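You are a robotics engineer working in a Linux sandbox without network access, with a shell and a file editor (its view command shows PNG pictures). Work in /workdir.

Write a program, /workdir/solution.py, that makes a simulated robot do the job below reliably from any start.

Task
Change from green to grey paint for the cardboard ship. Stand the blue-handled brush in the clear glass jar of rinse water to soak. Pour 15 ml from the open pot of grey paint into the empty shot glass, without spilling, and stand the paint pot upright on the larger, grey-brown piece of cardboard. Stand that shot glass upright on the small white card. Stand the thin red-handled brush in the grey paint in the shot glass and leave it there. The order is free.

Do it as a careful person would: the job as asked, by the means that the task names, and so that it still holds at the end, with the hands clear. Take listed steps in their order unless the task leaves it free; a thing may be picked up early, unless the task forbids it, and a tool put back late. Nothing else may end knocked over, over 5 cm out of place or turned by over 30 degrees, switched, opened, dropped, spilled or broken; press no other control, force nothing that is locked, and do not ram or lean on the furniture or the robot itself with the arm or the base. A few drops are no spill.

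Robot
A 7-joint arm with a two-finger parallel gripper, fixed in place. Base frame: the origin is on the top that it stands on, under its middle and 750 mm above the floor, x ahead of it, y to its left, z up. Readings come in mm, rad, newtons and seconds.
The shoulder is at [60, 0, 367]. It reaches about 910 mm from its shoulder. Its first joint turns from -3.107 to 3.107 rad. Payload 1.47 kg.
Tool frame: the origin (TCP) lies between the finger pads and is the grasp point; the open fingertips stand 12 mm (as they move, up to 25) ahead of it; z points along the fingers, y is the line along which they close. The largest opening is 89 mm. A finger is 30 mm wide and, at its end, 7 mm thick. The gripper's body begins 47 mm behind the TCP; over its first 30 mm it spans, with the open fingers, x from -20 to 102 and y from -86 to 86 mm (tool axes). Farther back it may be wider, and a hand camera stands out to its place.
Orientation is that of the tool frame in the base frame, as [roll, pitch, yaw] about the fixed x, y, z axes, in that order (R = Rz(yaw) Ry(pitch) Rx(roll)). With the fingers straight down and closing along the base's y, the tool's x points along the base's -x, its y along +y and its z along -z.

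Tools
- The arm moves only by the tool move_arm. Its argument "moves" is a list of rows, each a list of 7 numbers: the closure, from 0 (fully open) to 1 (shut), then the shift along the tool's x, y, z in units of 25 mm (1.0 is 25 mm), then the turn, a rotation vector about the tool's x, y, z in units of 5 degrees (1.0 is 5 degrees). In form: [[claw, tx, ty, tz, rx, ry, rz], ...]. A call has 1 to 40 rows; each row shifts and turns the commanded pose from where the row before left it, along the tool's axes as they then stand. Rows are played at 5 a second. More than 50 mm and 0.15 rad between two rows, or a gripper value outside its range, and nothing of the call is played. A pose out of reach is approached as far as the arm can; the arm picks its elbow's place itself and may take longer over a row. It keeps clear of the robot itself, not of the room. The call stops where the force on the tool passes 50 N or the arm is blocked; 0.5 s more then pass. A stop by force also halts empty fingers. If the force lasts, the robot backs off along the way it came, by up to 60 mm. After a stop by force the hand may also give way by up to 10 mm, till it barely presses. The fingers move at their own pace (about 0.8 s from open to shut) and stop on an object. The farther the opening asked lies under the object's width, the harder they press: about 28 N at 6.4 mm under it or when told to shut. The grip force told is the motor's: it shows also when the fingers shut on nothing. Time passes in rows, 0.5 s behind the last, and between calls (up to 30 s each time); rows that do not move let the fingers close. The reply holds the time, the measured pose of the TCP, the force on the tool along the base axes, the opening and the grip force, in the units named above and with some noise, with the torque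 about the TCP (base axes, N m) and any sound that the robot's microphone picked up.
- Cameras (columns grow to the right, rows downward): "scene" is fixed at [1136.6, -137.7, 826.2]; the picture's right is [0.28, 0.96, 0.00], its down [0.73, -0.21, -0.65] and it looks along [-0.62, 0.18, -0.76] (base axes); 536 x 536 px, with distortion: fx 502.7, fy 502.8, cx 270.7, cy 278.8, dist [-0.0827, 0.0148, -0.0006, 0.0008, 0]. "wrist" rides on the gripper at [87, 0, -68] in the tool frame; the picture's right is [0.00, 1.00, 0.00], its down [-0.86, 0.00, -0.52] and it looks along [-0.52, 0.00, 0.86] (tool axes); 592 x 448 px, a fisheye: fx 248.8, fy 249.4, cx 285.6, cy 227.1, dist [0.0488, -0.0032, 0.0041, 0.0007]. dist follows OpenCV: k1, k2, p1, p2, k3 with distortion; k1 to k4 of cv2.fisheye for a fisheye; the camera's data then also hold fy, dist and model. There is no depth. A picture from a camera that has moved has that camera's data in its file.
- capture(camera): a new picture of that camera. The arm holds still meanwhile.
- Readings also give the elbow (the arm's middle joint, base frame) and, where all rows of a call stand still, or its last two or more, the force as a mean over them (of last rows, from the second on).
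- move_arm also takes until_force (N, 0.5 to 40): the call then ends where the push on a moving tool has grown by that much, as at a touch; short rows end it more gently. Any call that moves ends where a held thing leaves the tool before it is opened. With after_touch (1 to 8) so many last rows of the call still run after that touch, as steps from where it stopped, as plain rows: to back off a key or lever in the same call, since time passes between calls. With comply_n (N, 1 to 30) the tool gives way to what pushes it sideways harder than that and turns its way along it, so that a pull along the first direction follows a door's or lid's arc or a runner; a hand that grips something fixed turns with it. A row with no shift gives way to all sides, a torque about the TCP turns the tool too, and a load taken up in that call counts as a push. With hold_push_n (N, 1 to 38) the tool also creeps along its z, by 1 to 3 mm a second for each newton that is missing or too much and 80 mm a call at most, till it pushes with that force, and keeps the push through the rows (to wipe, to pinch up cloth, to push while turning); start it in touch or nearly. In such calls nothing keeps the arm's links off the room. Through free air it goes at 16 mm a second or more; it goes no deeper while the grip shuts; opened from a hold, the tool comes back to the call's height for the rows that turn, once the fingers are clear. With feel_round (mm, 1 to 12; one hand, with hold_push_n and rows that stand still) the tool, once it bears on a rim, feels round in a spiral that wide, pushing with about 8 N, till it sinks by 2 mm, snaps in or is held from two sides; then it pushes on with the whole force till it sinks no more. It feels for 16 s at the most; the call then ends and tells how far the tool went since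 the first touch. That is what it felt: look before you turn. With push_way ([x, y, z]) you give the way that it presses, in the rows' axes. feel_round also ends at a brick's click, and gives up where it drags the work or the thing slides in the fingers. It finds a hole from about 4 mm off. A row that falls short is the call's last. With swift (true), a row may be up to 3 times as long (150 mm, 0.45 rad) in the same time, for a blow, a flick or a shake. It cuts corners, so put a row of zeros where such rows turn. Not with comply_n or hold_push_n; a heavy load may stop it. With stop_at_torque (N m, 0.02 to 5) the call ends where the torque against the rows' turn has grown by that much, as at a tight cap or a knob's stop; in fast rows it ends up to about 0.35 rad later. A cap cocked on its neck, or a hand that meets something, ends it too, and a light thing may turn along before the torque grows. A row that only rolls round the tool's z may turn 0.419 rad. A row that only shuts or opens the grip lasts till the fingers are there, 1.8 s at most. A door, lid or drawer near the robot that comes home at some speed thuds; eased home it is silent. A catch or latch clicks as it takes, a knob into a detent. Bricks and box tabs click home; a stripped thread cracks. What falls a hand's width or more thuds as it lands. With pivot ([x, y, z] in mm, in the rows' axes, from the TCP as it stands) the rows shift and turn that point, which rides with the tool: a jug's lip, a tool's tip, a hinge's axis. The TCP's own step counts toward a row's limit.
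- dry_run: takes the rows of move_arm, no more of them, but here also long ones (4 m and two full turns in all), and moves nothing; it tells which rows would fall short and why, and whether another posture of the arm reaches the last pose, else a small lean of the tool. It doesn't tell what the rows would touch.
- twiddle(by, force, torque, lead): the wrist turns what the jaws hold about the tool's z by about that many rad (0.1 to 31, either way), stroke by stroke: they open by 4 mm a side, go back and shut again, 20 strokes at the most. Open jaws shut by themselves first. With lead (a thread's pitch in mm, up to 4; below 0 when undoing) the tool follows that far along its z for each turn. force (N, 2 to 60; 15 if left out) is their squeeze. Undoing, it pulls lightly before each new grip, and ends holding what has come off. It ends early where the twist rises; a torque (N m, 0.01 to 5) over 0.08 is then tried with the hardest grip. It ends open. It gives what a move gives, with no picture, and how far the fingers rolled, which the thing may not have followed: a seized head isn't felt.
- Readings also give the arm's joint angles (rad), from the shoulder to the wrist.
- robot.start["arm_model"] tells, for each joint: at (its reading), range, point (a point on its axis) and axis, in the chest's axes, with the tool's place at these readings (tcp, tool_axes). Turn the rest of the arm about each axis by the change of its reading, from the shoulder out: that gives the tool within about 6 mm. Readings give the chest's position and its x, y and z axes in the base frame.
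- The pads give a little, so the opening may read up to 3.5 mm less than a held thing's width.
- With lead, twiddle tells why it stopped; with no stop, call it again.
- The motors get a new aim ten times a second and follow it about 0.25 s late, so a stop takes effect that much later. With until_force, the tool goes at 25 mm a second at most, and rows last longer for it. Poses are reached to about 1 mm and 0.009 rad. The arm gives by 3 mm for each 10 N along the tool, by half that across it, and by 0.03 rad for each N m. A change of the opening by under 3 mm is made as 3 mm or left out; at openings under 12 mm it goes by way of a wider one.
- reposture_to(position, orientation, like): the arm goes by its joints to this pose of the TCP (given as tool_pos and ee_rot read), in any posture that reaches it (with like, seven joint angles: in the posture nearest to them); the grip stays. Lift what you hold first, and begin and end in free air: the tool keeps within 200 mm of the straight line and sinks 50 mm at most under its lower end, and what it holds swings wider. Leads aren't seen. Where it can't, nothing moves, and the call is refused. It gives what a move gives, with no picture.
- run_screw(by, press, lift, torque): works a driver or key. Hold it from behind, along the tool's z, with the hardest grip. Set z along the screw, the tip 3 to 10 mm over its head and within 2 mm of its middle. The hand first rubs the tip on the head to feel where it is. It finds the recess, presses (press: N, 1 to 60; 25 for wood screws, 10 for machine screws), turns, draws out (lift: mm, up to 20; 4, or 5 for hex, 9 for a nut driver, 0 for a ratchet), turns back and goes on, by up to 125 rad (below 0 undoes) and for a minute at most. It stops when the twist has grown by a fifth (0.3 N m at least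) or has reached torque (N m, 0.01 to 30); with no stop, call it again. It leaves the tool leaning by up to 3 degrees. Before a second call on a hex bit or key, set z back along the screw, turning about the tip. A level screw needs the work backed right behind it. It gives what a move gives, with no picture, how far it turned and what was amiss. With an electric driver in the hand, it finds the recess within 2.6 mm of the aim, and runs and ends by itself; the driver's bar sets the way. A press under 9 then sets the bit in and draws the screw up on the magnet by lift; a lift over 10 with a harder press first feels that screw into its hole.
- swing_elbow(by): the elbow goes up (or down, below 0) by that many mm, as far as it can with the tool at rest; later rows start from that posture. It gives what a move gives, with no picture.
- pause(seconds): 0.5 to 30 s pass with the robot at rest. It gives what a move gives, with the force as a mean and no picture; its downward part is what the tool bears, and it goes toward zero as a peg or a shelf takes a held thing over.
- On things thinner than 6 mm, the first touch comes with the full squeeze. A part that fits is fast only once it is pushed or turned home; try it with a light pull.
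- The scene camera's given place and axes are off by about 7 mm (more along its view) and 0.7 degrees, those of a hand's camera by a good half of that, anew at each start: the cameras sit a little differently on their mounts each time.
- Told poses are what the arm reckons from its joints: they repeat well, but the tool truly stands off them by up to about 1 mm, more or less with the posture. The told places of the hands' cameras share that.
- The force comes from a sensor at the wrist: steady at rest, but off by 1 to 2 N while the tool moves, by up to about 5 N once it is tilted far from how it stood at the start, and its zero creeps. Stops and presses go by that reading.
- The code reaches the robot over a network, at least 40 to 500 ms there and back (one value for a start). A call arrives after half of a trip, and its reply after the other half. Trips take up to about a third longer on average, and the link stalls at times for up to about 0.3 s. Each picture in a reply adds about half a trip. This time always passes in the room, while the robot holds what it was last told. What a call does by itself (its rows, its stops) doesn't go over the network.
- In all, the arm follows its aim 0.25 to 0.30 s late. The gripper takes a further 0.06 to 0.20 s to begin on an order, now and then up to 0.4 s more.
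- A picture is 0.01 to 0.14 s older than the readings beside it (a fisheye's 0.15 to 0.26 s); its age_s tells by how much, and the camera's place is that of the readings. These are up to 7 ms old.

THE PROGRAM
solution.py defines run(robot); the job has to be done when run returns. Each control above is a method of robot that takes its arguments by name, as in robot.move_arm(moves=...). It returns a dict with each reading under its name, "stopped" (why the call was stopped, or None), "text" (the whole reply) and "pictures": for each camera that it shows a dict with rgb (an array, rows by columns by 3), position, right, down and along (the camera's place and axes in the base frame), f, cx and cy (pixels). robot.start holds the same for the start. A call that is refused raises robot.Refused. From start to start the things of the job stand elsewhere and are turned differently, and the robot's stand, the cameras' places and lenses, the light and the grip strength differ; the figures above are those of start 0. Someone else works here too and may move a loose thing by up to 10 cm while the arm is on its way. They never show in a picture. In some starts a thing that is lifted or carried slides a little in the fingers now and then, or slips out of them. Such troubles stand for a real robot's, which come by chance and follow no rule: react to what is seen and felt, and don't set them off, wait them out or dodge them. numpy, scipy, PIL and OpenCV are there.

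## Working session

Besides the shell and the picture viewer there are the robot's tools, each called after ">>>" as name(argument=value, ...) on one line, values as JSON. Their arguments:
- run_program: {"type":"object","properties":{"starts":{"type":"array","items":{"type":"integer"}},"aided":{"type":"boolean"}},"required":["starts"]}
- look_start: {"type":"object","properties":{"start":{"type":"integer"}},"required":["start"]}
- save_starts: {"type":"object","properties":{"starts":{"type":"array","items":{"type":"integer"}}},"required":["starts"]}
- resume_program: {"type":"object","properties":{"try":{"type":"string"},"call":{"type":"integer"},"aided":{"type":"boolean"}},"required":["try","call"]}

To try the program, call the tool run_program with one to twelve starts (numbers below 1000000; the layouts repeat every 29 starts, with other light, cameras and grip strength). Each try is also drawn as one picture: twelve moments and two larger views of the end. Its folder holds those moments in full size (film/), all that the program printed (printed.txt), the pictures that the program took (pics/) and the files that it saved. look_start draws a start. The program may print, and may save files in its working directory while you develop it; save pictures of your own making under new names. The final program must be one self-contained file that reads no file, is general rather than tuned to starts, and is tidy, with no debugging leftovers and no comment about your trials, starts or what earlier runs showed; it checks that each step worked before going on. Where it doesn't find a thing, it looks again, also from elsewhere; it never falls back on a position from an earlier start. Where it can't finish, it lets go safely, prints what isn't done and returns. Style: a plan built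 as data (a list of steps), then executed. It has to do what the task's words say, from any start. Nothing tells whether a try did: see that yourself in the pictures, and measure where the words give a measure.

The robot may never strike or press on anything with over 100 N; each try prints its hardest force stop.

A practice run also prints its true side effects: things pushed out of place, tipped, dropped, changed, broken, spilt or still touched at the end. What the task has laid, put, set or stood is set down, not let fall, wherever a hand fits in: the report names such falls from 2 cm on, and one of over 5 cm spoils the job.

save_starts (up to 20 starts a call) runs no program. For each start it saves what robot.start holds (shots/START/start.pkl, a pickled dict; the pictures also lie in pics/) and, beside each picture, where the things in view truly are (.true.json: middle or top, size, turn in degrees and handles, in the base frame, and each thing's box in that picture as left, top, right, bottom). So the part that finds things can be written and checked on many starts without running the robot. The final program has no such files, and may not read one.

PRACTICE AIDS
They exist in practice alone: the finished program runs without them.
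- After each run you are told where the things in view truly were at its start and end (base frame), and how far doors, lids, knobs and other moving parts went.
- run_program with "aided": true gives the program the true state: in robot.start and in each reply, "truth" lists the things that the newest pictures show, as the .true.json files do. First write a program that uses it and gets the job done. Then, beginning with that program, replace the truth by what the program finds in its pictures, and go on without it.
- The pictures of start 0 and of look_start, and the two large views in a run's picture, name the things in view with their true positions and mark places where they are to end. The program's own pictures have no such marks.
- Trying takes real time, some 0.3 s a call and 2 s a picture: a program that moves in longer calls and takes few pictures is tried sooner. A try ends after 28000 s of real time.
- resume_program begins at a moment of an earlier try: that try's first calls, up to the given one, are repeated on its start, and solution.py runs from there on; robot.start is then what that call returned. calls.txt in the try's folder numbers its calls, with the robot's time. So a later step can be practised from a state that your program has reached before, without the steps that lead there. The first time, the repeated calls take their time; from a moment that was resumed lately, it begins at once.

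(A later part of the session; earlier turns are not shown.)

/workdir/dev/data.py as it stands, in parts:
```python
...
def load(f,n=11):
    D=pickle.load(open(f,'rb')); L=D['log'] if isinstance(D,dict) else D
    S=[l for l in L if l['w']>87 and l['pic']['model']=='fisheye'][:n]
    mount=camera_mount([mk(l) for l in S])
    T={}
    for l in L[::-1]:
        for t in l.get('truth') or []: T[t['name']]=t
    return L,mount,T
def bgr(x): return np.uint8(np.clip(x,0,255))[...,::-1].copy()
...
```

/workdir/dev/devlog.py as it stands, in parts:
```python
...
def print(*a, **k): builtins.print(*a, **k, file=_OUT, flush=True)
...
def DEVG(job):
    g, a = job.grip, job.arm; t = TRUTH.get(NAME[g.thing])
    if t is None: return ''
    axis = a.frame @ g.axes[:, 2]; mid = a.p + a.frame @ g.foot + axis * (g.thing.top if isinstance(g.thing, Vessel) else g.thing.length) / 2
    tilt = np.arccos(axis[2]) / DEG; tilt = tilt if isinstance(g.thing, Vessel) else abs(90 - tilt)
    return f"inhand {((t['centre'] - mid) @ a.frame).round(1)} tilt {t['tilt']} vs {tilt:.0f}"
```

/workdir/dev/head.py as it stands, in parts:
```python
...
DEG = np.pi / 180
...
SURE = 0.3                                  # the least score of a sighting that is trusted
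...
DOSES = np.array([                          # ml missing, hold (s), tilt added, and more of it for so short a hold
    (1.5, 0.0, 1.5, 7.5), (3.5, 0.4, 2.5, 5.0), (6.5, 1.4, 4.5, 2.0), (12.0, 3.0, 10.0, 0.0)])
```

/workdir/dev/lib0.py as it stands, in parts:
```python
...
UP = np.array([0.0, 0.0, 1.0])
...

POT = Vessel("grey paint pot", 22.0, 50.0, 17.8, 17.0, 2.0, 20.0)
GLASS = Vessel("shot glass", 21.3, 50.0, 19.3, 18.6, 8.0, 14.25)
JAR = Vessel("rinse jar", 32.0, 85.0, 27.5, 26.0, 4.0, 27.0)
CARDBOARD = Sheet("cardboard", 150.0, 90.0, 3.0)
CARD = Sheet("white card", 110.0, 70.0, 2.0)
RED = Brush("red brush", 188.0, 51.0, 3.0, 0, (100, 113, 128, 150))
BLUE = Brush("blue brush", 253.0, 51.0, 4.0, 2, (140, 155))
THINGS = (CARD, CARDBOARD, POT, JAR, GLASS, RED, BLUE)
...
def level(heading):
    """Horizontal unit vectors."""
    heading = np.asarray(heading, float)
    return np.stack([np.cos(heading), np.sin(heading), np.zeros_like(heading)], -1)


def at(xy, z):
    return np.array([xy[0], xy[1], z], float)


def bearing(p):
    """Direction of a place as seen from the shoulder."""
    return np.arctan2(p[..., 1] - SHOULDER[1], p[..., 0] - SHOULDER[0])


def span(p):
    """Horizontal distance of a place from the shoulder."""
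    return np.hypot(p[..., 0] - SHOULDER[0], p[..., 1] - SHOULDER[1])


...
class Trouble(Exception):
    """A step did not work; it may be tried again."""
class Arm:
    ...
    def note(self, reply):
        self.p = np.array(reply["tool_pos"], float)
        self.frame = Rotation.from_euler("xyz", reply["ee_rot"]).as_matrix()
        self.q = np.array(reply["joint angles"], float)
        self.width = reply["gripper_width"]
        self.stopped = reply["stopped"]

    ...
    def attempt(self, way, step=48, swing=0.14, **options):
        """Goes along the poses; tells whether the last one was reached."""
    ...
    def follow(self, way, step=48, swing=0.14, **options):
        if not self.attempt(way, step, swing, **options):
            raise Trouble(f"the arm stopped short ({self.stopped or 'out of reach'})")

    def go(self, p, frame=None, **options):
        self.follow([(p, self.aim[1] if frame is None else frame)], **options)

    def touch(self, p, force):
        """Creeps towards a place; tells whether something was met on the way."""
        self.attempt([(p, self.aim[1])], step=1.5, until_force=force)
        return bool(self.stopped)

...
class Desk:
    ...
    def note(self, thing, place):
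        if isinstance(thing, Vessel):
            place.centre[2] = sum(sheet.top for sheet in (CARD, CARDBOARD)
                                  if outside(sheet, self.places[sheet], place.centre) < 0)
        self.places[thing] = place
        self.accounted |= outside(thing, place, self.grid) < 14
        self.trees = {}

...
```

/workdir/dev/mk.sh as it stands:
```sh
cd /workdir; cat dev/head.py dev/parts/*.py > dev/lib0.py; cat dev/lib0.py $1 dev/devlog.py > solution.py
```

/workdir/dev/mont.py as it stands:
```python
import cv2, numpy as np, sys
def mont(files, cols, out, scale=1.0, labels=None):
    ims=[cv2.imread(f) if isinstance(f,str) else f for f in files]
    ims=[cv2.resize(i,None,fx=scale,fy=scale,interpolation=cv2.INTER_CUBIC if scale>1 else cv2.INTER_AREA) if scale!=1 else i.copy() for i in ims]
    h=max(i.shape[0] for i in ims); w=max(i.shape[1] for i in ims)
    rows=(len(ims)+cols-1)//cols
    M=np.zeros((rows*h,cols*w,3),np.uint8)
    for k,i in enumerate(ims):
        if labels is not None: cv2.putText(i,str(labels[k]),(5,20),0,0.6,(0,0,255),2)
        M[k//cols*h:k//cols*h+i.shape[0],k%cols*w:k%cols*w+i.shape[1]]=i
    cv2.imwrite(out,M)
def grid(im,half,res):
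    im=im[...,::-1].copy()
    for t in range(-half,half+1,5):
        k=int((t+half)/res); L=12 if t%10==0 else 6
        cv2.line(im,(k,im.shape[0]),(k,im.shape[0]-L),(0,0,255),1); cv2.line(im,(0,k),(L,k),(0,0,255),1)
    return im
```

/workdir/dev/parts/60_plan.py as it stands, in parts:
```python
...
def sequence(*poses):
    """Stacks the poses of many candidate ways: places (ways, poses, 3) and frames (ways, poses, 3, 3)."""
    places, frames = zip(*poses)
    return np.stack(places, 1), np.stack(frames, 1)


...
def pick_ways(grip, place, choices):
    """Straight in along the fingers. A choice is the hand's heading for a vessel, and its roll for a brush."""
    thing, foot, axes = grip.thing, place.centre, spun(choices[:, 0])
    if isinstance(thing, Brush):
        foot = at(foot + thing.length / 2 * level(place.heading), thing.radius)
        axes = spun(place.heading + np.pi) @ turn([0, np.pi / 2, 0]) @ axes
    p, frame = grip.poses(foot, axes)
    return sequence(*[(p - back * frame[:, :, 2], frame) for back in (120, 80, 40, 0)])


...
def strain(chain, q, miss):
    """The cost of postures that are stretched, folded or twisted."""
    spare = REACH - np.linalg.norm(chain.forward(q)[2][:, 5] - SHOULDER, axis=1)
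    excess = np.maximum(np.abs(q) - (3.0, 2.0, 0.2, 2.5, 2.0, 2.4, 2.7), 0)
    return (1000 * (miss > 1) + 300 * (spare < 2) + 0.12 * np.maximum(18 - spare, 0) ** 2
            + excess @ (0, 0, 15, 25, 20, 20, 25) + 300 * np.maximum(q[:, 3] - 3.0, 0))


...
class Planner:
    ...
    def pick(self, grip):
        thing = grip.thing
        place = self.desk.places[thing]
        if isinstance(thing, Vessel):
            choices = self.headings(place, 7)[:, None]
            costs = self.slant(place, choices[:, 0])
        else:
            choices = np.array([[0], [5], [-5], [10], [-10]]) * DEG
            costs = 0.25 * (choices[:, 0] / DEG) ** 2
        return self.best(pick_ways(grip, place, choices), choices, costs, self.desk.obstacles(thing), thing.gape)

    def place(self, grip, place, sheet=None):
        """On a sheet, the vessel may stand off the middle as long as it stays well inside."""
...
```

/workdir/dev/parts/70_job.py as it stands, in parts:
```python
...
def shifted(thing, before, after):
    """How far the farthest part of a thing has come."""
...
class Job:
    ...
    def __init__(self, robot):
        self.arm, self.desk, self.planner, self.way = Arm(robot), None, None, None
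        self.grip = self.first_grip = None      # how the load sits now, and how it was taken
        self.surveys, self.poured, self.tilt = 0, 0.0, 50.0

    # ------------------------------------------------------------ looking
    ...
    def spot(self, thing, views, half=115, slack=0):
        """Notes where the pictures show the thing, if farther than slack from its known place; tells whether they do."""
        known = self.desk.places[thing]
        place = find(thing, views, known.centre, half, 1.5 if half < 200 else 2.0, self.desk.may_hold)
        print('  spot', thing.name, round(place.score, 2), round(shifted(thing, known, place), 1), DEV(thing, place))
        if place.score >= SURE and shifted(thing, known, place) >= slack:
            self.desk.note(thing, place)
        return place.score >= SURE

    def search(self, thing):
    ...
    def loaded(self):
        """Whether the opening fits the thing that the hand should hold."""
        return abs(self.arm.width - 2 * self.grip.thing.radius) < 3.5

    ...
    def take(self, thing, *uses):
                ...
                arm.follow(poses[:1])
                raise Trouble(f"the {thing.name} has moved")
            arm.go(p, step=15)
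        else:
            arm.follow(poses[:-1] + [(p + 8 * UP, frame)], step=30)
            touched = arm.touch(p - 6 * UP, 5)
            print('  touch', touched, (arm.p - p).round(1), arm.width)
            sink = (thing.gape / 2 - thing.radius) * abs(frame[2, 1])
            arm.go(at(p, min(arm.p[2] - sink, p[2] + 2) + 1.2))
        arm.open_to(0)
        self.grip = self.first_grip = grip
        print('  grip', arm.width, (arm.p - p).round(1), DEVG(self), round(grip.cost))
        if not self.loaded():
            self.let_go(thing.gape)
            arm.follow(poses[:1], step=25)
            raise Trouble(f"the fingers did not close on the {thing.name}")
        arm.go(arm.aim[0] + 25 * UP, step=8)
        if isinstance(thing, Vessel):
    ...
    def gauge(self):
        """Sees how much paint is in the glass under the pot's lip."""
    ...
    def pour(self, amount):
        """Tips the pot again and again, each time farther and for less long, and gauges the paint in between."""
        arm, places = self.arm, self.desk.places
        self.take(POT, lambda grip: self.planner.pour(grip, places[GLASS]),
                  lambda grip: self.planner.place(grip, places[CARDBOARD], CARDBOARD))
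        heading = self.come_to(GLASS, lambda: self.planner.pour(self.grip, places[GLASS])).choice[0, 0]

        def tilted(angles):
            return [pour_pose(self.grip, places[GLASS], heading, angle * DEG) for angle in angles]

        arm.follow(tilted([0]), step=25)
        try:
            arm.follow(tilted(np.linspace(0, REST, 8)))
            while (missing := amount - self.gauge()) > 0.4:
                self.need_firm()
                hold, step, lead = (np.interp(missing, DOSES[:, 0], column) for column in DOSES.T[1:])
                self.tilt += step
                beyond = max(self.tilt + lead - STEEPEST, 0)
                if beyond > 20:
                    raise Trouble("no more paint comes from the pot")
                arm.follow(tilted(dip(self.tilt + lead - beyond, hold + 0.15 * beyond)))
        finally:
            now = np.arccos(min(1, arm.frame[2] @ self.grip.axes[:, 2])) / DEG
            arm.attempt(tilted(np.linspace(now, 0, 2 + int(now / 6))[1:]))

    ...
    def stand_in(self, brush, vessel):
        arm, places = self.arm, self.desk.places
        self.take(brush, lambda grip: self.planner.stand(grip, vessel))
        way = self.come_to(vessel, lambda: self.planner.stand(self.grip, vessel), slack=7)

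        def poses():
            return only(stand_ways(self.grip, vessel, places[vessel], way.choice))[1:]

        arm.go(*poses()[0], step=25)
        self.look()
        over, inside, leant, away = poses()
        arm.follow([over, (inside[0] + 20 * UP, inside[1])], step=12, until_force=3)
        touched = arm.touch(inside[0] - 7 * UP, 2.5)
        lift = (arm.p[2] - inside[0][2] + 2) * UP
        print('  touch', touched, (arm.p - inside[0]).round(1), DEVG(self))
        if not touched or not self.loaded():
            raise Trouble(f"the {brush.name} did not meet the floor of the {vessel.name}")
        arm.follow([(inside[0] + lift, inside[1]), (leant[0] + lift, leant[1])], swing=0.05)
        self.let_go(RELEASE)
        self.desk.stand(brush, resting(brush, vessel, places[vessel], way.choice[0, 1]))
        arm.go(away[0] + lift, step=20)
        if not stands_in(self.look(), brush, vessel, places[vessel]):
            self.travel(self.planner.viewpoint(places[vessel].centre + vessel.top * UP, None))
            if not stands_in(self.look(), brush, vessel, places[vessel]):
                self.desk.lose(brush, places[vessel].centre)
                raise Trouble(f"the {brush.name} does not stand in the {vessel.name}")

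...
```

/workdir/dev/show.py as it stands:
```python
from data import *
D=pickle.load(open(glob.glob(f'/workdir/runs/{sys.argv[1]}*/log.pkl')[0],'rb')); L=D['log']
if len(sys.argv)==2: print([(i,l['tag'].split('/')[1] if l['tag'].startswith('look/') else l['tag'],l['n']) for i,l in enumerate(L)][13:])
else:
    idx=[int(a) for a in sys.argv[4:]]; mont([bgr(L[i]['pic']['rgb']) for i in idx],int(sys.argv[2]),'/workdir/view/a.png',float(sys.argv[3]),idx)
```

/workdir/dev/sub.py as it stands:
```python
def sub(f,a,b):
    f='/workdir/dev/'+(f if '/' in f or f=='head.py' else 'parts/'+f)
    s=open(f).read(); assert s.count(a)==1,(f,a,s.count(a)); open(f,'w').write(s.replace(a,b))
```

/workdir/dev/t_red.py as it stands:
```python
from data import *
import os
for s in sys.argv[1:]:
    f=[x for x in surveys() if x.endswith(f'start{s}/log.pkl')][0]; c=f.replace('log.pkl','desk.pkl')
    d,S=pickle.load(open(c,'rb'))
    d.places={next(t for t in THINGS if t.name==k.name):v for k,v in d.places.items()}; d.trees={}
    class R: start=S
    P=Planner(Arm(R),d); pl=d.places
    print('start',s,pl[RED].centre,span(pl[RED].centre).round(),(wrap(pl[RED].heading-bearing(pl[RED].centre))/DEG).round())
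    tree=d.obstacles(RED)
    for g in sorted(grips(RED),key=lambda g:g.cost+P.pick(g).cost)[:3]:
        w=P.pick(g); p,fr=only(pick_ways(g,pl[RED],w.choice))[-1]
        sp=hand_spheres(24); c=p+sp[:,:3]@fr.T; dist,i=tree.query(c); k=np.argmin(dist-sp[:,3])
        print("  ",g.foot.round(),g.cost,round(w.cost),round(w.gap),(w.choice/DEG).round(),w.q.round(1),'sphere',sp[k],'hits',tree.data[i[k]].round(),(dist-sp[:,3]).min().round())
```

```bash
cd /workdir; for s in 10 24 26 22 18 1; do echo "== $s"; grep -h 'scores' runs/020_start$s/dev.txt; grep -h poured runs/020_start$s/dev.txt | awk '{printf "%s:%s(%s) ",$2,$3,$4}'; echo; grep -h '  spot' runs/020_start$s/dev.txt | grep -v 'red brush' | sed 's/  spot //; s/shot glass/G/; s/grey paint pot/P/; s/white card/C/; s/cardboard/B/; s/rinse jar/J/; s/blue brush/b/; s/err//' | tr -s ' ' | tr '\n' '|'; echo;  grep -h 'inside' runs/020_start$s/dev.txt | tr '\n' ' '; done; cd dev; python show.py 020_start22; python show.py 020_start18
```

```text
== 10
  scores [0.59, 0.8, 0.58, 0.57, 0.75, np.float64(0.85), np.float64(0.85)]
the:shot(glass) 50.0:0.0(0.04) 60.0:4.0(0.2) 69.0:10.8(0.33) 71.9:13.3(0.32) 73.6:15.3(0.33) 
G 0.81 1.9 [0.8 2.1]|G 0.77 1.1 [1. 1.1]|G 0.85 1.4 [0.6 3.2]|P 0.57 2.9 [-0.3 -0.2]|P 0.73 0.8 [0.4 0.2]|G 0.9 1.1 [0.6 2.2]|G 0.84 2.9 [ 0.9 -0.7]|G 0.76 2.6 [1. 1.9]|G 0.67 0.4 [0.8 1.5]|G 0.65 0.2 [1.1 1.5]|G 0.58 0.9 [0.5 0.8]|B 0.61 2.6 [3.7 1.1]|P 0.5 3.6 [1.7 2.3]|B 0.57 2.6 [2.7 3.5]|G 0.71 0.7 [1.1 1.1]|G 0.73 1.1 [0.3 1.8]|C 0.69 3.0 [1.9 3.3]|G 0.73 4.3 [0.4 2.6]|C 0.31 1.8 [0.7 2. ]|b 0.92 4.9 [ 0.7 -0.8]|J 0.71 1.5 [3.5 0.7]|
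  inside -42.0   inside -30.6 == 24
  scores [0.65, 0.65, 0.49, 0.64, 0.72, np.float64(0.75), np.float64(0.82)]
the:shot(glass) 50.0:0.0(0.04) 60.0:0.0(0.08) 70.0:7.0(0.32) 76.0:11.8(0.32) 78.3:13.5(0.34) 79.8:14.7(0.34) 
P 0.68 4.7 [-1.2 -1.7]|P 0.75 1.2 [-0.7 -0.6]|G 0.85 2.4 [-0.9 -1.1]|G 0.84 0.9 [-0.3 -0.4]|G 0.8 0.9 [-0.7 0.4]|G 0.77 1.0 [-0.2 -0.5]|G 0.62 1.8 [-1. 1.1]|G 0.68 1.3 [-0.3 0. ]|G 0.62 0.2 [-0.4 -0. ]|B 0.7 4.5 [-1.3 -2.1]|P 0.63 2.0 [-0.3 -1.2]|B 0.47 3.4 [1.1 0.3]|G 0.68 1.6 [-1.2 -1.5]|G 0.73 1.7 [-0.8 0.2]|C 0.61 1.8 [2.9 1.7]|G 0.74 1.8 [-0.1 1.3]|C 0.37 1.8 [1.6 0.4]|b 0.97 5.7 [-1.9 -1.3]|J 0.7 1.9 [ 3.7 -0.9]|G 0.75 0.7 [0.1 2. ]|
  inside -43.0   inside -34.5 == 26
  scores [0.66, 0.77, 0.49, 0.71, 0.65, np.float64(0.81), np.float64(0.84)]
the:shot(glass) 50.0:0.0(0.04) 60.0:0.0(0.1) 70.0:6.3(0.29) 76.7:10.8(0.3) 79.6:13.5(0.31) 81.1:14.5(0.31) 82.6:16.0(0.31) 
G 0.68 1.7 [0.8 1.6]|G 0.86 1.1 [1. 0.5]|G 0.74 3.3 [0.3 0.6]|P 0.47 2.1 [0.9 1.5]|P 0.67 0.5 [1.2 1.1]|G 0.85 0.8 [-0.3 0.2]|G 0.83 0.9 [0.5 0.2]|G 0.81 0.1 [0.6 0.1]|G 0.7 0.8 [0.2 0.8]|G 0.65 0.5 [0.4 0.3]|G 0.6 0.3 [0.3 0.1]|G 0.55 0.4 [ 0.3 -0.3]|G 0.58 0.1 [ 0.3 -0.2]|B 0.8 1.4 [-2. 0.7]|P 0.61 0.8 [ 0.5 -0.2]|B 0.57 2.6 [ 0.4 -0.3]|G 0.6 1.1 [-0.5 0.7]|G 0.71 0.9 [0.4 0.7]|C 0.82 2.5 [0.6 1.5]|G 0.69 1.9 [-0.2 1.1]|C 0.4 1.8 [0.4 0.2]|b 0.96 1.5 [0.2 1.3]|J 0.68 2.6 [ 3.7 -0.8]|
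  inside -43.8   inside -34.7 == 22
  scores [0.57, 0.82, 0.42, 0.47, 0.56, np.float64(0.68), np.float64(0.71)]
the:shot(glass) 50.0:0.0(0.03) 60.0:0.0(0.04) 70.0:6.7(0.28) 76.3:10.8(0.29) 79.3:13.5(0.28) 80.8:16.0(0.28) 
P 0.52 1.2 [2.1 0.8]|P 0.58 0.8 [ 1.9 -0. ]|G 0.84 2.1 [1.1 0.9]|G 0.81 0.7 [1.6 0.3]|G 0.79 0.3 [1.4 0.1]|G 0.74 0.6 [0.9 0.3]|G 0.65 0.4 [1.1 0.6]|G 0.63 0.5 [1. 0.1]|G 0.62 0.4 [1.4 0.2]|B 0.86 1.4 [0.6 0.5]|P 0.55 3.1 [ 0.8 -1.6]|B 0.59 1.4 [-0.4 -0.5]|G 0.74 0.4 [1. 0.4]|G 0.81 0.3 [0.9 0.7]|C 0.67 1.8 [-0.7 -1.3]|G 0.66 0.5 [0.7 0.4]|C 0.33 3.0 [1.5 0.8]|b 0.97 2.6 [ 0.3 -2.3]|J 0.41 0.7 [1.8 0.7]|G 0.33 1.8 [ 0.8 -1.4]|
  inside -42.0   inside -33.8 == 18
  scores [0.73, 0.71, 0.41, 0.64, 0.76, np.float64(0.7), np.float64(0.83)]
the:shot(glass) 50.0:0.0(0.05) 60.0:3.0(0.15) 70.0:6.1(0.31) 76.9:10.8(0.32) 79.8:14.3(0.31) 81.3:14.7(0.32) 
P 0.41 5.1 [-1.5 -2.9]|P 0.48 0.5 [-1.2 -2.5]|G 0.88 4.6 [-1.5 -2. ]|G 0.82 0.8 [-2. -1.4]|G 0.82 0.1 [-2. -1.5]|G 0.74 0.4 [-1.6 -1.5]|G 0.61 0.3 [-1.9 -1.5]|G 0.61 0.0 [-1.9 -1.5]|G 0.61 0.2 [-1.9 -1.7]|B 0.87 5.0 [1.7 0.9]|P 0.59 1.4 [0.7 0.7]|B 0.57 2.6 [0.7 3.3]|G 0.75 3.4 [0.6 0.7]|G 0.79 0.8 [ 0.7 -0.1]|C 0.85 1.8 [ 1.8 -2.7]|G 0.74 1.7 [-0. -1.]|C 0.39 2.5 [ 0.6 -0.6]|b 0.95 5.9 [2. 1.8]|J 0.64 6.5 [-3.8 -1. ]|G 0.59 6.5 [-5.5 2.6]|
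  inside -43.7   inside -33.9 == 1
  scores [0.5, 0.78, 0.46, 0.62, 0.73, np.float64(0.76), np.float64(0.78)]
the:shot(glass) 50.0:0.0(0.04) 60.0:0.0(0.09) 70.0:6.3(0.3) 76.7:11.2(0.31) 79.4:13.3(0.32) 81.0:14.9(0.32) 
P 0.58 3.4 [-1. 0.1]|P 0.72 0.3 [-1.2 -0.2]|G 0.87 1.7 [-1.7 -0.9]|G 0.8 0.4 [-1.8 -0.5]|G 0.77 0.2 [-1.6 -0.4]|G 0.75 0.2 [-1.6 -0.6]|G 0.69 0.2 [-1.8 -0.6]|G 0.67 0.5 [-1.5 -0.2]|G 0.65 0.4 [-1.8 0. ]|B 0.78 6.2 [-4. -0.7]|P 0.53 1.6 [-0.5 -2.2]|B 0.62 2.6 [-1.6 -1.7]|G 0.78 0.7 [-1.1 0.2]|G 0.72 0.9 [-0.2 0.4]|C 0.59 1.8 [2.6 2.4]|G 0.73 1.2 [ 0.1 -0.6]|C 0.29 1.8 [1.4 1.1]|C 0.33 3.9 [-0.1 -0.4]|b 0.93 7.8 [-2.8 -4.5]|J 0.76 1.8 [ 1.8 -1.6]|G 0.62 2.2 [-1.9 0.3]|
  inside -44.9   inside -34.2 [(13, 'come_to', 33), (14, 'take', 35), (15, 'take', 39), (16, 'come_to', 42), (17, 'gauge', 45), (18, 'gauge', 47), (19, 'gauge', 49), (20, 'gauge', 51), (21, 'gauge', 53), (22, 'gauge', 55), (23, 'come_to', 62), (24, 'set_down', 68), (25, 'come_to', 72), (26, 'take', 74), (27, 'take', 78), (28, 'come_to', 81), (29, 'set_down', 87), (30, 'come_to', 90), (31, 'come_to', 99), (32, 'stand_in', 101), (33, 'stand_in', 107), (34, 'come_to', 113), (35, 'come_to', 122), (36, 'come_to', 131), (37, 'stand_in', 133), (38, 'stand_in', 139)]
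[(13, 'come_to', 34), (14, 'take', 36), (15, 'take', 40), (16, 'come_to', 43), (17, 'gauge', 46), (18, 'gauge', 48), (19, 'gauge', 50), (20, 'gauge', 52), (21, 'gauge', 54), (22, 'gauge', 56), (23, 'come_to', 64), (24, 'set_down', 70), (25, 'come_to', 76), (26, 'take', 78), (27, 'take', 82), (28, 'come_to', 87), (29, 'set_down', 93), (30, 'come_to', 96), (31, 'come_to', 106), (32, 'stand_in', 108), (33, 'stand_in', 114), (34, 'come_to', 120), (35, 'come_to', 133), (36, 'stand_in', 135), (37, 'stand_in', 141)]
```

```bash
cd /workdir/dev; python - <<'E'
from data import *
ims=[];lab=[]
for s,idx in ((22,(29,31,36)),(18,(35,36,37))):
    L=pickle.load(open(f'/workdir/runs/020_start{s}/log.pkl','rb'))['log']
    ims+=[bgr(L[i]['pic']['rgb']) for i in idx]; lab+=[f'{s}:{i}' for i in idx]
mont(ims,3,'/workdir/view/a.png',0.9,lab)
E
```

```text
(no output)
```

View /workdir/view/a.png

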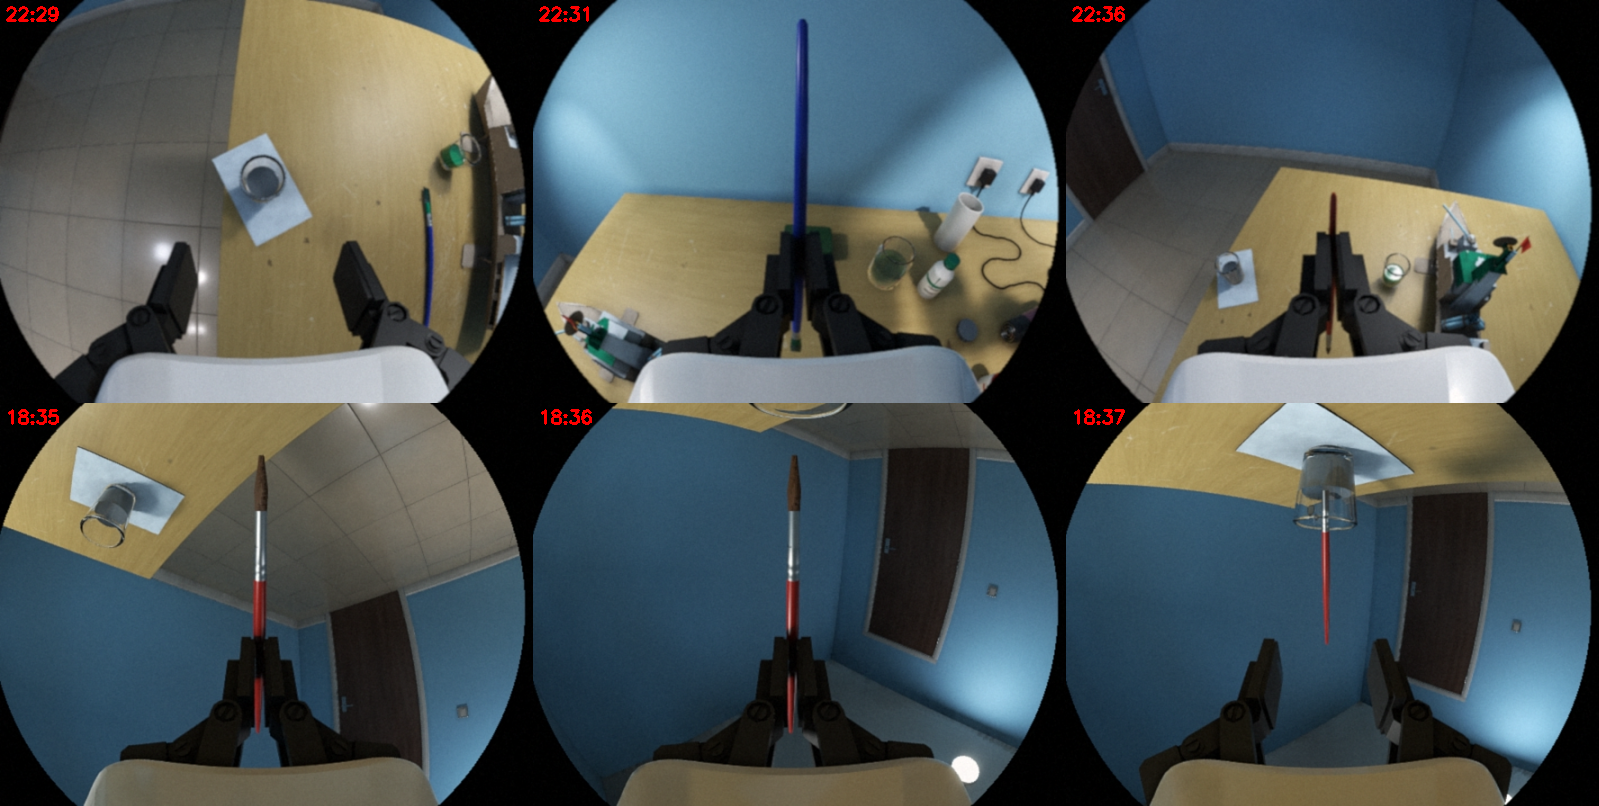

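```bash
cd /workdir; grep -h -B1 'stands' runs/0{18,20}_*/dev.txt | grep touch | cut -c1-60; cd dev; python - <<'E'
from sub import sub
sub('70_job.py','''            arm.go(at(p, min(arm.p[2] - sink, p[2] + 2) + 1.2))
''','''            arm.attempt([(at(p, min(arm.p[2] - sink, p[2] + 2) - 0.7), frame)])
''')
sub('60_plan.py','''    return sequence(*[(p - back * frame[:, :, 2], frame) for back in (120, 80, 40, 0)])
''','''    back = -120 * frame[:, :, 2] + np.maximum(240 - span(p), 0)[:, None] * level(bearing(p))
    return sequence(*[(p + share * back, frame) for share in (1, 2 / 3, 1 / 3, 0)])
''')
sub('60_plan.py','''    """Straight in along the fingers. A choice is the hand's heading for a vessel, and its roll for a brush."""
''','''    """Straight in along the fingers, or slanting inwards near the robot's own foot.

    A choice is the hand's heading for a vessel, and its roll for a brush."""
''')
sub('60_plan.py','300 * np.maximum(q[:, 3] - 3.0, 0))','300 * np.maximum(q[:, 3] - 3.04, 0))')
sub('60_plan.py','costs = 0.25 * (choices[:, 0] / DEG) ** 2','costs = 0.4 * (choices[:, 0] / DEG) ** 2')
sub('70_job.py','''        if place.score >= SURE and shifted(thing, known, place) >= slack:
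            self.desk.note(thing, place)
        return place.score >= SURE
''','''        shift = shifted(thing, known, place)
        if place.score >= SURE and (shift >= slack or known.score < SURE):
            self.desk.note(thing, place)
        return place.score >= SURE or (known.score >= SURE and shift < 7 and place.score >= SURE / 2)
''')
sub('70_job.py','self.gauge()) > 0.4','self.gauge()) > 0.6')
sub('head.py','(1.5, 0.0, 1.5, 7.5), (3.5','(0.6, 0.0, 0.6, 7.3), (1.5, 0.0, 1.3, 7.3), (3.5')
E
sh mk.sh; python t_red.py 22 18 10 12 1 8 13
```

```text
  touch True [0.  0.9 0.2] inhand [-1.9  0.   1.3] tilt 85 v
  touch True [1.2 0.5 1.6] inhand [-1.4 -0.5  1. ] tilt 79 v
  touch True [ 0.2 -0.3  0.5] inhand [-1.  -0.1  1.2] tilt 8
  touch True [ 0.1  0.7 -0.2] inhand [-0.6 -0.6  1.1] tilt 7
  touch True [ 0.3  0.1 -0.1] inhand [-0.6  1.7  2.5] tilt 8
  touch True [ 0.6 -0.4  1.1] inhand [-1.8 -0.1  1.2] tilt 8
  touch True [0.1 0.2 1. ] inhand [0.4 1.  2.9] tilt 80 vs 7
  touch True [0.2 0.6 0.1] inhand [-1.8 -0.6  1.5] tilt 89 v
  touch True [0.5 0.8 3.1] inhand [-4.  -0.1  0.7] tilt 91 v
  touch True [ 0.4  0.1 -0.6] inhand [-1.   1.1  2.5] tilt 8
  touch True [ 0.3 -0.2  4.3] inhand [-4.9  0.7  1.8] tilt 9
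  touch True [ 0.1 -0.1  0.5] inhand [-1.   0.2  1.4] tilt 8
start 22 [398.  94.   0.] 351.0 -63.0
   [-125.    0.   78.] 54.0 30 7 [[0.]] [ 0.7 -0.1 -0.   2.8 -0.8  0.6 -0.9] sphere [  0.   -39.   -39.68  19.  ] hits [340.  96.  72.] 7.0
   [-132.    0.   53.] 34.0 195 -2 [[-10.]] [ 0.4 -0.2 -0.   3.  -0.8  0.2 -1.2] sphere [  0. -28. -68.  23.] hits [340.  96.  80.] -2.0
   [-113.    0.   22.] 2.6 251 -7 [[10.]] [ 0.3  0.1  0.   2.5 -0.1  0.7 -1.9] sphere [  0.   -23.   -19.68  17.  ] hits [368.  89.  48.] -7.0
start 18 [ 158. -235.    0.] 255.0 -1.0
   [100.   0.  22.] 30.0 15 28 [[0.]] [-1.2 -0.4 -0.   3.   0.   0.5  0. ] sphere [-47.   0. -86.  21.] hits [ 138. -130.  114.] 35.0
   [113.   0.  22.] 32.6 26 19 [[0.]] [-1.2 -0.4 -0.   3.1  0.   0.5  0. ] sphere [-47.   0. -86.  21.] hits [ 138. -130.  114.] 23.0
   [128.   0.  22.] 35.6 45 9 [[0.]] [-1.2 -0.4 -0.   3.1  0.   0.5  0. ] sphere [-47.   0. -86.  21.] hits [ 126. -130.  114.] 9.0
start 10 [221. -52.   0.] 169.0 89.0
   [-100.    0.   22.] 0.0 73 13 [[-10.]] [-0.3 -0.2  0.   2.8 -0.   0.7  1.6] sphere [  0.   54.8 -72.   18. ] hits [156. -45. 120.] 13.0
   [-113.    0.   22.] 2.6 75 11 [[-10.]] [-0.4 -0.2  0.   2.8 -0.   0.7  1.5] sphere [  0.   54.8 -72.   18. ] hits [150. -60. 103.] 11.0
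   [-83.   0.  43.] 24.0 58 5 [[-5.]] [-0.5 -0.3  0.   2.9  0.3  0.6  1.1] sphere [  0.   54.8 -72.   18. ] hits [150. -48. 103.] 5.0
start 12 [256.  25.   0.] 198.0 -103.0
   [-100.    0.   22.] 0.0 26 43 [[5.]] [ 0.1 -0.3  0.   2.9  0.   0.6 -1.4] sphere [  0.  -54.8 -72.   18. ] hits [150.  33. 103.] 43.0
   [-113.    0.   22.] 2.6 26 44 [[5.]] [ 0.2 -0.3  0.   2.9  0.   0.6 -1.3] sphere [  0.  -54.8 -72.   18. ] hits [150.  45. 103.] 44.0
   [-128.    0.   22.] 5.6000000000000005 27 46 [[5.]] [ 0.3 -0.3  0.   2.9  0.1  0.6 -1.3] sphere [  0.  -54.8 -72.   18. ] hits [150.  68. 103.] 46.0
start 1 [291. 124.   0.] 262.0 72.0
   [100.   0.  22.] 30.0 16 45 [[0.]] [ 0.5 -0.3  0.   3.   0.   0.5 -1.3] sphere [-47.   0. -86.  21.] hits [331.   4. 104.] 54.0
   [113.   0.  22.] 32.6 16 41 [[0.]] [ 0.4 -0.3  0.   3.   0.   0.5 -1.3] sphere [-47.   0. -86.  21.] hits [331.   4. 104.] 41.0
   [128.   0.  22.] 35.6 17 27 [[0.]] [ 0.4 -0.3  0.   3.   0.   0.5 -1.4] sphere [-47.   0. -86.  21.] hits [331.   4. 104.] 27.0
start 8 [ 184. -137.    0.] 185.0 -145.0
   [-150.    0.   22.] 10.0 25 23 [[0.]] [-0.7 -0.4  0.   3.1  0.   0.5 -0.5] sphere [-47.   0. -86.  21.] hits [ 150. -130.  114.] 23.0
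   [-132.    0.   53.] 34.0 12 32 [[0.]] [-0.8 -0.2  0.2  2.8 -0.1  0.7 -0.3] sphere [-47.   0. -86.  21.] hits [ 150. -130.  125.] 32.0
   [-111.    0.   49.] 29.6 28 10 [[0.]] [-0.8 -0.2  0.2  2.8 -0.1  0.7 -0.4] sphere [-47.   0. -86.  21.] hits [ 150. -130.  125.] 10.0
start 13 [240. -81.   0.] 197.0 -118.0
   [-150.    0.   22.] 10.0 26 32 [[0.]] [-0.2 -0.4  0.   3.1  0.   0.5 -0.9] sphere [  0.  -54.8 -72.   18. ] hits [163.  -3. 120.] 72.0
   [-100.    0.   22.] 0.0 36 39 [[5.]] [-0.4 -0.3 -0.1  3.   0.   0.6 -1.1] sphere [  0.  -54.8 -72.   18. ] hits [163. -31. 120.] 39.0
   [-113.    0.   22.] 2.6 34 48 [[5.]] [-0.3 -0.3 -0.1  3.   0.   0.6 -1.1] sphere [  0.  -54.8 -72.   18. ] hits [163. -31. 120.] 48.0
```

```bash
cd /workdir/dev; python - <<'E'
from sub import sub
sub('70_job.py','''        arm.follow([over, (inside[0] + 20 * UP, inside[1])], step=12, until_force=3)
        touched = arm.touch(inside[0] - 7 * UP, 2.5)
        lift = (arm.p[2] - inside[0][2] + 2) * UP
        print('  touch', touched, (arm.p - inside[0]).round(1), DEVG(self))
        if not touched or not self.loaded():
            raise Trouble(f"the {brush.name} did not meet the floor of the {vessel.name}")
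''','''        touched = (arm.attempt([over, (inside[0] + 20 * UP, inside[1])], step=12, until_force=3)
                   and arm.touch(inside[0] - 7 * UP, 2.5))
        early = arm.p[2] - inside[0][2]
        print('  touch', touched, (arm.p - inside[0]).round(1), DEVG(self))
        # A touch as deep as the desk counts only if it comes again after another look at the vessel.
        sure, self.sounded = early > -2.5 or self.sounded is places[vessel], places[vessel]
        if not (touched and sure and self.loaded()):
            arm.follow([over], step=15)
            raise Trouble(f"the {brush.name} did not meet the floor of the {vessel.name}")
        lift = (early + 2) * UP
''')
sub('70_job.py','''        self.surveys, self.poured, self.tilt = 0, 0.0, 50.0
''','''        self.surveys, self.poured, self.tilt, self.sounded = 0, 0.0, 50.0, None
''')
E
sh mk.sh
```

```text
(no output)
```

>>> run_program(starts=[10,24,26,8,12,3], aided=true)

```text
start 10: the program ran to its end; ended at 431 s after 213 calls; force stops 0; side effects: none; picture: runs/021_start10/film.png
truly, at the start (base frame, mm): flat paint brush middle [637.0, -110.0, 4.0], turned -7.0 degrees; rinse jar middle [486.0, -400.0, 43.0], turned -16.0 degrees; grey paint pot middle [371.0, 99.0, 25.0], turned 69.0 degrees; empty shot glass middle [837.0, 7.0, 25.0], turned -95.0 degrees; cardboard test panel middle [534.0, 26.0, 1.0], turned 137.0 degrees; white name card middle [812.0, 137.0, 1.0], turned -36.0 degrees; round paint brush middle [221.0, -52.0, 3.0], turned 71.0 degrees
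truly, at the end (base frame, mm): flat paint brush middle [514.0, -424.0, 112.0], turned 139.0 degrees; rinse jar middle [486.0, -400.0, 43.0], turned -16.0 degrees; grey paint pot middle [530.0, 27.0, 27.0], turned 60.0 degrees; empty shot glass middle [815.0, 137.0, 26.0], turned -85.0 degrees; cardboard test panel middle [534.0, 26.0, 1.0], turned 137.0 degrees; white name card middle [812.0, 137.0, 1.0], turned -36.0 degrees; round paint brush middle [854.0, 148.0, 87.0], turned -163.0 degrees; red flag middle [762.0, -234.0, 188.0], turned 174.0 degrees
truly, parts that move: dryer switch slides from 0 (shut) to 22 (open) mm: -0 at the start, -0 to -0 on the way, -0 at the end; gun turret turns from 0 (shut) to 70 (open) degrees: 45 at the start, 45 to 45 on the way, 45 at the end; top desk drawer slides from 0 (shut) to 360 (open) mm: 0 at the start, 0 to 0 on the way, 0 at the end
the shot glass has moved | the arm was stopped (the held thing left the tool; the commanded pose is now the measured one) | the arm was stopped (the held thing left the tool; the commanded pose is now the measured one) | the fingers did not close on the red brush | Done, with about 14.7 ml of paint in the shot glass.
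cpu 126 calls 210 pics 53

start 24: the program ran to its end; ended at 399 s after 173 calls; force stops 0; side effects: none; picture: runs/021_start24/film.png
truly, at the start (base frame, mm): flat paint brush middle [637.0, -110.0, 4.0], turned -7.0 degrees; rinse jar middle [471.0, -316.0, 43.0], turned 106.0 degrees; grey paint pot middle [596.0, 102.0, 25.0], turned -6.0 degrees; empty shot glass middle [481.0, 102.0, 25.0], turned -25.0 degrees; cardboard test panel middle [359.0, 36.0, 1.0], turned 174.0 degrees; white name card middle [891.0, 34.0, 1.0], turned 23.0 degrees; round paint brush middle [231.0, -81.0, 3.0], turned 96.0 degrees
truly, at the end (base frame, mm): flat paint brush middle [498.0, -341.0, 113.0], turned 143.0 degrees; rinse jar middle [471.0, -316.0, 43.0], turned 106.0 degrees; grey paint pot middle [359.0, 34.0, 27.0], turned -3.0 degrees; empty shot glass middle [893.0, 35.0, 26.0], turned -113.0 degrees; cardboard test panel middle [359.0, 36.0, 1.0], turned 174.0 degrees; white name card middle [891.0, 34.0, 1.0], turned 23.0 degrees; round paint brush middle [925.0, 9.0, 88.0], turned 142.0 degrees; red flag middle [762.0, -234.0, 188.0], turned 174.0 degrees; red paint pot cap middle [235.0, -210.0, 48.0], turned 180.0 degrees; red paint pot middle [235.0, -210.0, 25.0], turned 180.0 degrees
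truly, parts that move: dryer switch slides from 0 (shut) to 22 (open) mm: -0 at the start, -0 to -0 on the way, -0 at the end; gun turret turns from 0 (shut) to 70 (open) degrees: 45 at the start, 45 to 45 on the way, 45 at the end; glue gun trigger slides from 0 (shut) to 11 (open) mm: -0 at the start, -0 to -0 on the way, -0 at the end
the fingers did not close on the red brush | the red brush is not where the hand expects it | Done, with about 14.5 ml of paint in the shot glass.
cpu 138 calls 173 pics 46

start 26: the program ran to its end; ended at 562 s after 270 calls; force stops 0; side effects: brush round on the floor; spare glass broken; spilled 14 ml or g; something was spilt; picture: runs/021_start26/film.png
truly, at the start (base frame, mm): flat paint brush middle [397.0, 286.0, 4.0], turned -130.0 degrees; rinse jar middle [474.0, -74.0, 43.0], turned -51.0 degrees; grey paint pot middle [392.0, 494.0, 25.0], turned -81.0 degrees; empty shot glass middle [552.0, 586.0, 25.0], turned -15.0 degrees; cardboard test panel middle [224.0, 392.0, 1.0], turned 60.0 degrees; white name card middle [501.0, 672.0, 1.0], turned 79.0 degrees; round paint brush middle [257.0, 81.0, 3.0], turned 69.0 degrees; red flag middle [634.0, 303.0, 188.0], turned -140.0 degrees; green paint bottle cap middle [442.0, -138.0, 100.0], turned -135.0 degrees; red paint pot cap middle [244.0, -53.0, 48.0], turned -135.0 degrees; green paint bottle middle [442.0, -138.0, 52.0], turned -135.0 degrees; cardboard ship middle [650.0, 318.0, 93.0], turned -140.0 degrees; red paint pot middle [244.0, -53.0, 25.0], turned -135.0 degrees; sponge middle [672.0, -35.0, 16.0]; grey paint pot cap middle [332.0, -120.0, 6.0], turned -135.0 degrees; gun turret middle [707.0, 379.0, 99.0], turned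 to 45.0 degrees (shut 0.0, open 70.0)
truly, at the end (base frame, mm): flat paint brush middle [511.0, -80.0, 113.0], turned 170.0 degrees; rinse jar middle [474.0, -74.0, 43.0], turned -51.0 degrees; grey paint pot middle [225.0, 393.0, 27.0], turned -48.0 degrees; empty shot glass middle [4512.0, -6280.0, -60733.0], turned 19.0 degrees; cardboard test panel middle [224.0, 392.0, 1.0], turned 60.0 degrees; white name card middle [500.0, 673.0, 1.0], turned 79.0 degrees; round paint brush middle [-103.0, 465.0, -747.0], turned 58.0 degrees; red flag middle [634.0, 303.0, 188.0], turned -140.0 degrees
truly, parts that move: gun turret turns from 0 (shut) to 70 (open) degrees: 45 at the start, 45 to 45 on the way, 45 at the end; dryer switch slides from 0 (shut) to 22 (open) mm: -0 at the start, -0 to -0 on the way, -0 at the end; glue gun switch slides from 0 (shut) to 12 (open) mm: 0 at the start, 0 to 0 on the way, 0 at the end; glue gun trigger slides from 0 (shut) to 11 (open) mm: -0 at the start, -0 to -0 on the way, -0 at the end
the arm was stopped (the held thing left the tool; the commanded pose is now the measured one) | the red brush did not meet the floor of the shot glass | the red brush did not meet the floor of the shot glass | the red brush did not meet the floor of the shot glass | the red brush does not stand in the shot glass | the red brush is not in sight | NOT DONE: stand the red brush in the shot glass | NOT DONE: take the hand away
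cpu 132 calls 268 pics 72

start 8: the program ran to its end; ended at 430 s after 210 calls; force stops 0; side effects: none; picture: runs/021_start8/film.png
truly, at the start (base frame, mm): flat paint brush middle [537.0, -110.0, 4.0], turned -7.0 degrees; rinse jar middle [311.0, -420.0, 43.0], turned -163.0 degrees; grey paint pot middle [237.0, -9.0, 25.0], turned 21.0 degrees; empty shot glass middle [556.0, 39.0, 25.0], turned -132.0 degrees; cardboard test panel middle [393.0, 109.0, 1.0], turned 32.0 degrees; white name card middle [806.0, 105.0, 1.0], turned 142.0 degrees; round paint brush middle [184.0, -137.0, 3.0], turned 167.0 degrees; red flag middle [662.0, -234.0, 188.0], turned 174.0 degrees; green paint bottle cap middle [215.0, -410.0, 100.0], turned 180.0 degrees; green paint bottle middle [215.0, -410.0, 52.0], turned 180.0 degrees; red paint pot cap middle [135.0, -210.0, 48.0], turned 180.0 degrees; red paint pot middle [135.0, -210.0, 25.0], turned 180.0 degrees; sponge middle [450.0, -500.0, 16.0]; grey paint pot cap middle [150.0, -320.0, 6.0], turned 180.0 degrees; cardboard ship middle [684.0, -235.0, 93.0], turned 174.0 degrees
truly, at the end (base frame, mm): flat paint brush middle [326.0, -454.0, 114.0], turned 120.0 degrees; rinse jar middle [311.0, -420.0, 43.0], turned -163.0 degrees; grey paint pot middle [393.0, 117.0, 27.0], turned -37.0 degrees; empty shot glass middle [807.0, 107.0, 26.0], turned -153.0 degrees; cardboard test panel middle [393.0, 109.0, 1.0], turned 32.0 degrees; white name card middle [806.0, 105.0, 1.0], turned 142.0 degrees; round paint brush middle [176.0, -134.0, 3.0], turned 167.0 degrees; green paint bottle cap middle [215.0, -410.0, 100.0], turned 180.0 degrees; red flag middle [662.0, -234.0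, 188.0], turned 174.0 degrees; green paint bottle middle [215.0, -410.0, 52.0], turned 180.0 degrees; red paint pot cap middle [135.0, -210.0, 48.0], turned 180.0 degrees; red paint pot middle [135.0, -210.0, 25.0], turned 180.0 degrees; grey paint pot cap middle [150.0, -320.0, 6.0], turned 180.0 degrees; sponge middle [450.0, -500.0, 16.0]; cardboard ship middle [684.0, -235.0, 93.0], turned 174.0 degrees; gun turret middle [768.0, -233.0, 99.0], turned to 45.0 degrees (shut 0.0, open 70.0)
truly, parts that move: gun turret turns from 0 (shut) to 70 (open) degrees: 45 at the start, 45 to 45 on the way, 45 at the end; dryer switch slides from 0 (shut) to 22 (open) mm: -0 at the start, -0 to -0 on the way, -0 at the end
the red brush did not meet the floor of the shot glass | the red brush did not meet the floor of the shot glass | the red brush did not meet the floor of the shot glass | the red brush did not meet the floor of the shot glass | the red brush did not meet the floor of the shot glass | the red brush did not meet the floor of the shot glass | the red brush did not meet the floor of the shot glass | NOT DONE: stand the red brush in the shot glass | NOT DONE: take the hand away
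cpu 111 calls 210 pics 50

start 12: the program ran to its end; ended at 478 s after 204 calls; force stops 0; side effects: none; picture: runs/021_start12/film.png
truly, at the start (base frame, mm): flat paint brush middle [587.0, -110.0, 4.0], turned -7.0 degrees; rinse jar middle [338.0, -227.0, 43.0], turned -63.0 degrees; grey paint pot middle [411.0, 99.0, 25.0], turned 75.0 degrees; empty shot glass middle [476.0, 34.0, 25.0], turned -81.0 degrees; cardboard test panel middle [350.0, 10.0, 1.0], turned 180.0 degrees; white name card middle [883.0, -63.0, 1.0], turned -78.0 degrees; round paint brush middle [256.0, 25.0, 3.0], turned -96.0 degrees; green paint bottle cap middle [265.0, -410.0, 100.0], turned 180.0 degrees; red flag middle [712.0, -234.0, 188.0], turned 174.0 degrees; red paint pot cap middle [185.0, -210.0, 48.0], turned 180.0 degrees; green paint bottle middle [265.0, -410.0, 52.0], turned 180.0 degrees; red paint pot middle [185.0, -210.0, 25.0], turned 180.0 degrees; grey paint pot cap middle [200.0, -320.0, 6.0], turned 180.0 degrees; sponge middle [500.0, -500.0, 16.0]
truly, at the end (base frame, mm): flat paint brush middle [367.0, -251.0, 113.0], turned 141.0 degrees; rinse jar middle [338.0, -227.0, 43.0], turned -63.0 degrees; grey paint pot middle [349.0, 5.0, 27.0], turned -133.0 degrees; empty shot glass middle [883.0, -64.0, 26.0], turned 179.0 degrees; cardboard test panel middle [350.0, 10.0, 1.0], turned 180.0 degrees; white name card middle [883.0, -63.0, 1.0], turned -78.0 degrees; round paint brush middle [923.0, -67.0, 87.0], turned 175.0 degrees; red flag middle [712.0, -234.0, 188.0], turned 174.0 degrees; red paint pot cap middle [185.0, -210.0, 48.0], turned 180.0 degrees; cardboard ship middle [734.0, -235.0, 93.0],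 turned 174.0 degrees; shot glass of paint middle [774.0, -129.0, 25.0], turned 180.0 degrees; red paint pot middle [185.0, -210.0, 25.0], turned 180.0 degrees
truly, parts that move: dryer switch slides from 0 (shut) to 22 (open) mm: -0 at the start, -0 to -0 on the way, -0 at the end; gun turret turns from 0 (shut) to 70 (open) degrees: 45 at the start, 45 to 45 on the way, 45 at the end
the fingers did not close on the blue brush | the red brush is not where the hand expects it | the red brush is not where the hand expects it | the red brush is not where the hand expects it | Done, with about 14.7 ml of paint in the shot glass.
cpu 145 calls 204 pics 51

start 3: the program ran to its end; ended at 360 s after 155 calls; force stops 0; side effects: none; picture: runs/021_start3/film.png
truly, at the start (base frame, mm): flat paint brush middle [571.0, 433.0, 4.0], turned 46.0 degrees; rinse jar middle [555.0, 216.0, 43.0], turned 96.0 degrees; grey paint pot middle [289.0, 371.0, 25.0], turned -10.0 degrees; empty shot glass middle [523.0, 648.0, 25.0], turned -90.0 degrees; cardboard test panel middle [144.0, 299.0, 1.0], turned 152.0 degrees; white name card middle [442.0, 582.0, 1.0], turned 100.0 degrees; round paint brush middle [497.0, 140.0, 3.0], turned 142.0 degrees
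truly, at the end (base frame, mm): flat paint brush middle [568.0, 251.0, 114.0], turned -112.0 degrees; rinse jar middle [555.0, 216.0, 43.0], turned 96.0 degrees; grey paint pot middle [145.0, 295.0, 27.0], turned 179.0 degrees; empty shot glass middle [443.0, 586.0, 26.0], turned -77.0 degrees; cardboard test panel middle [144.0, 299.0, 1.0], turned 152.0 degrees; white name card middle [442.0, 582.0, 1.0], turned 100.0 degrees; round paint brush middle [466.0, 620.0, 88.0], turned -124.0 degrees; red paint pot cap middle [350.0, 53.0, 48.0], turned -135.0 degrees; red paint pot middle [350.0, 53.0, 25.0], turned -135.0 degrees
truly, parts that move: dryer switch slides from 0 (shut) to 22 (open) mm: -0 at the start, -0 to -0 on the way, -0 at the end; hot glue stick in the gun slides from 0 (shut) to 46 (open) mm: 0 at the start, 0 to 0 on the way, 0 at the end; glue gun trigger slides from 0 (shut) to 11 (open) mm: -0 at the start, -0 to -0 on the way, -0 at the end; glue gun switch slides from 0 (shut) to 12 (open) mm: 0 at the start, 0 to 0 on the way, 0 at the end; gun turret turns from 0 (shut) to 70 (open) degrees: 45 at the start, 45 to 45 on the way, 45 at the end
Done, with about 14.5 ml of paint in the shot glass.
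cpu 100 calls 155 pics 43
```

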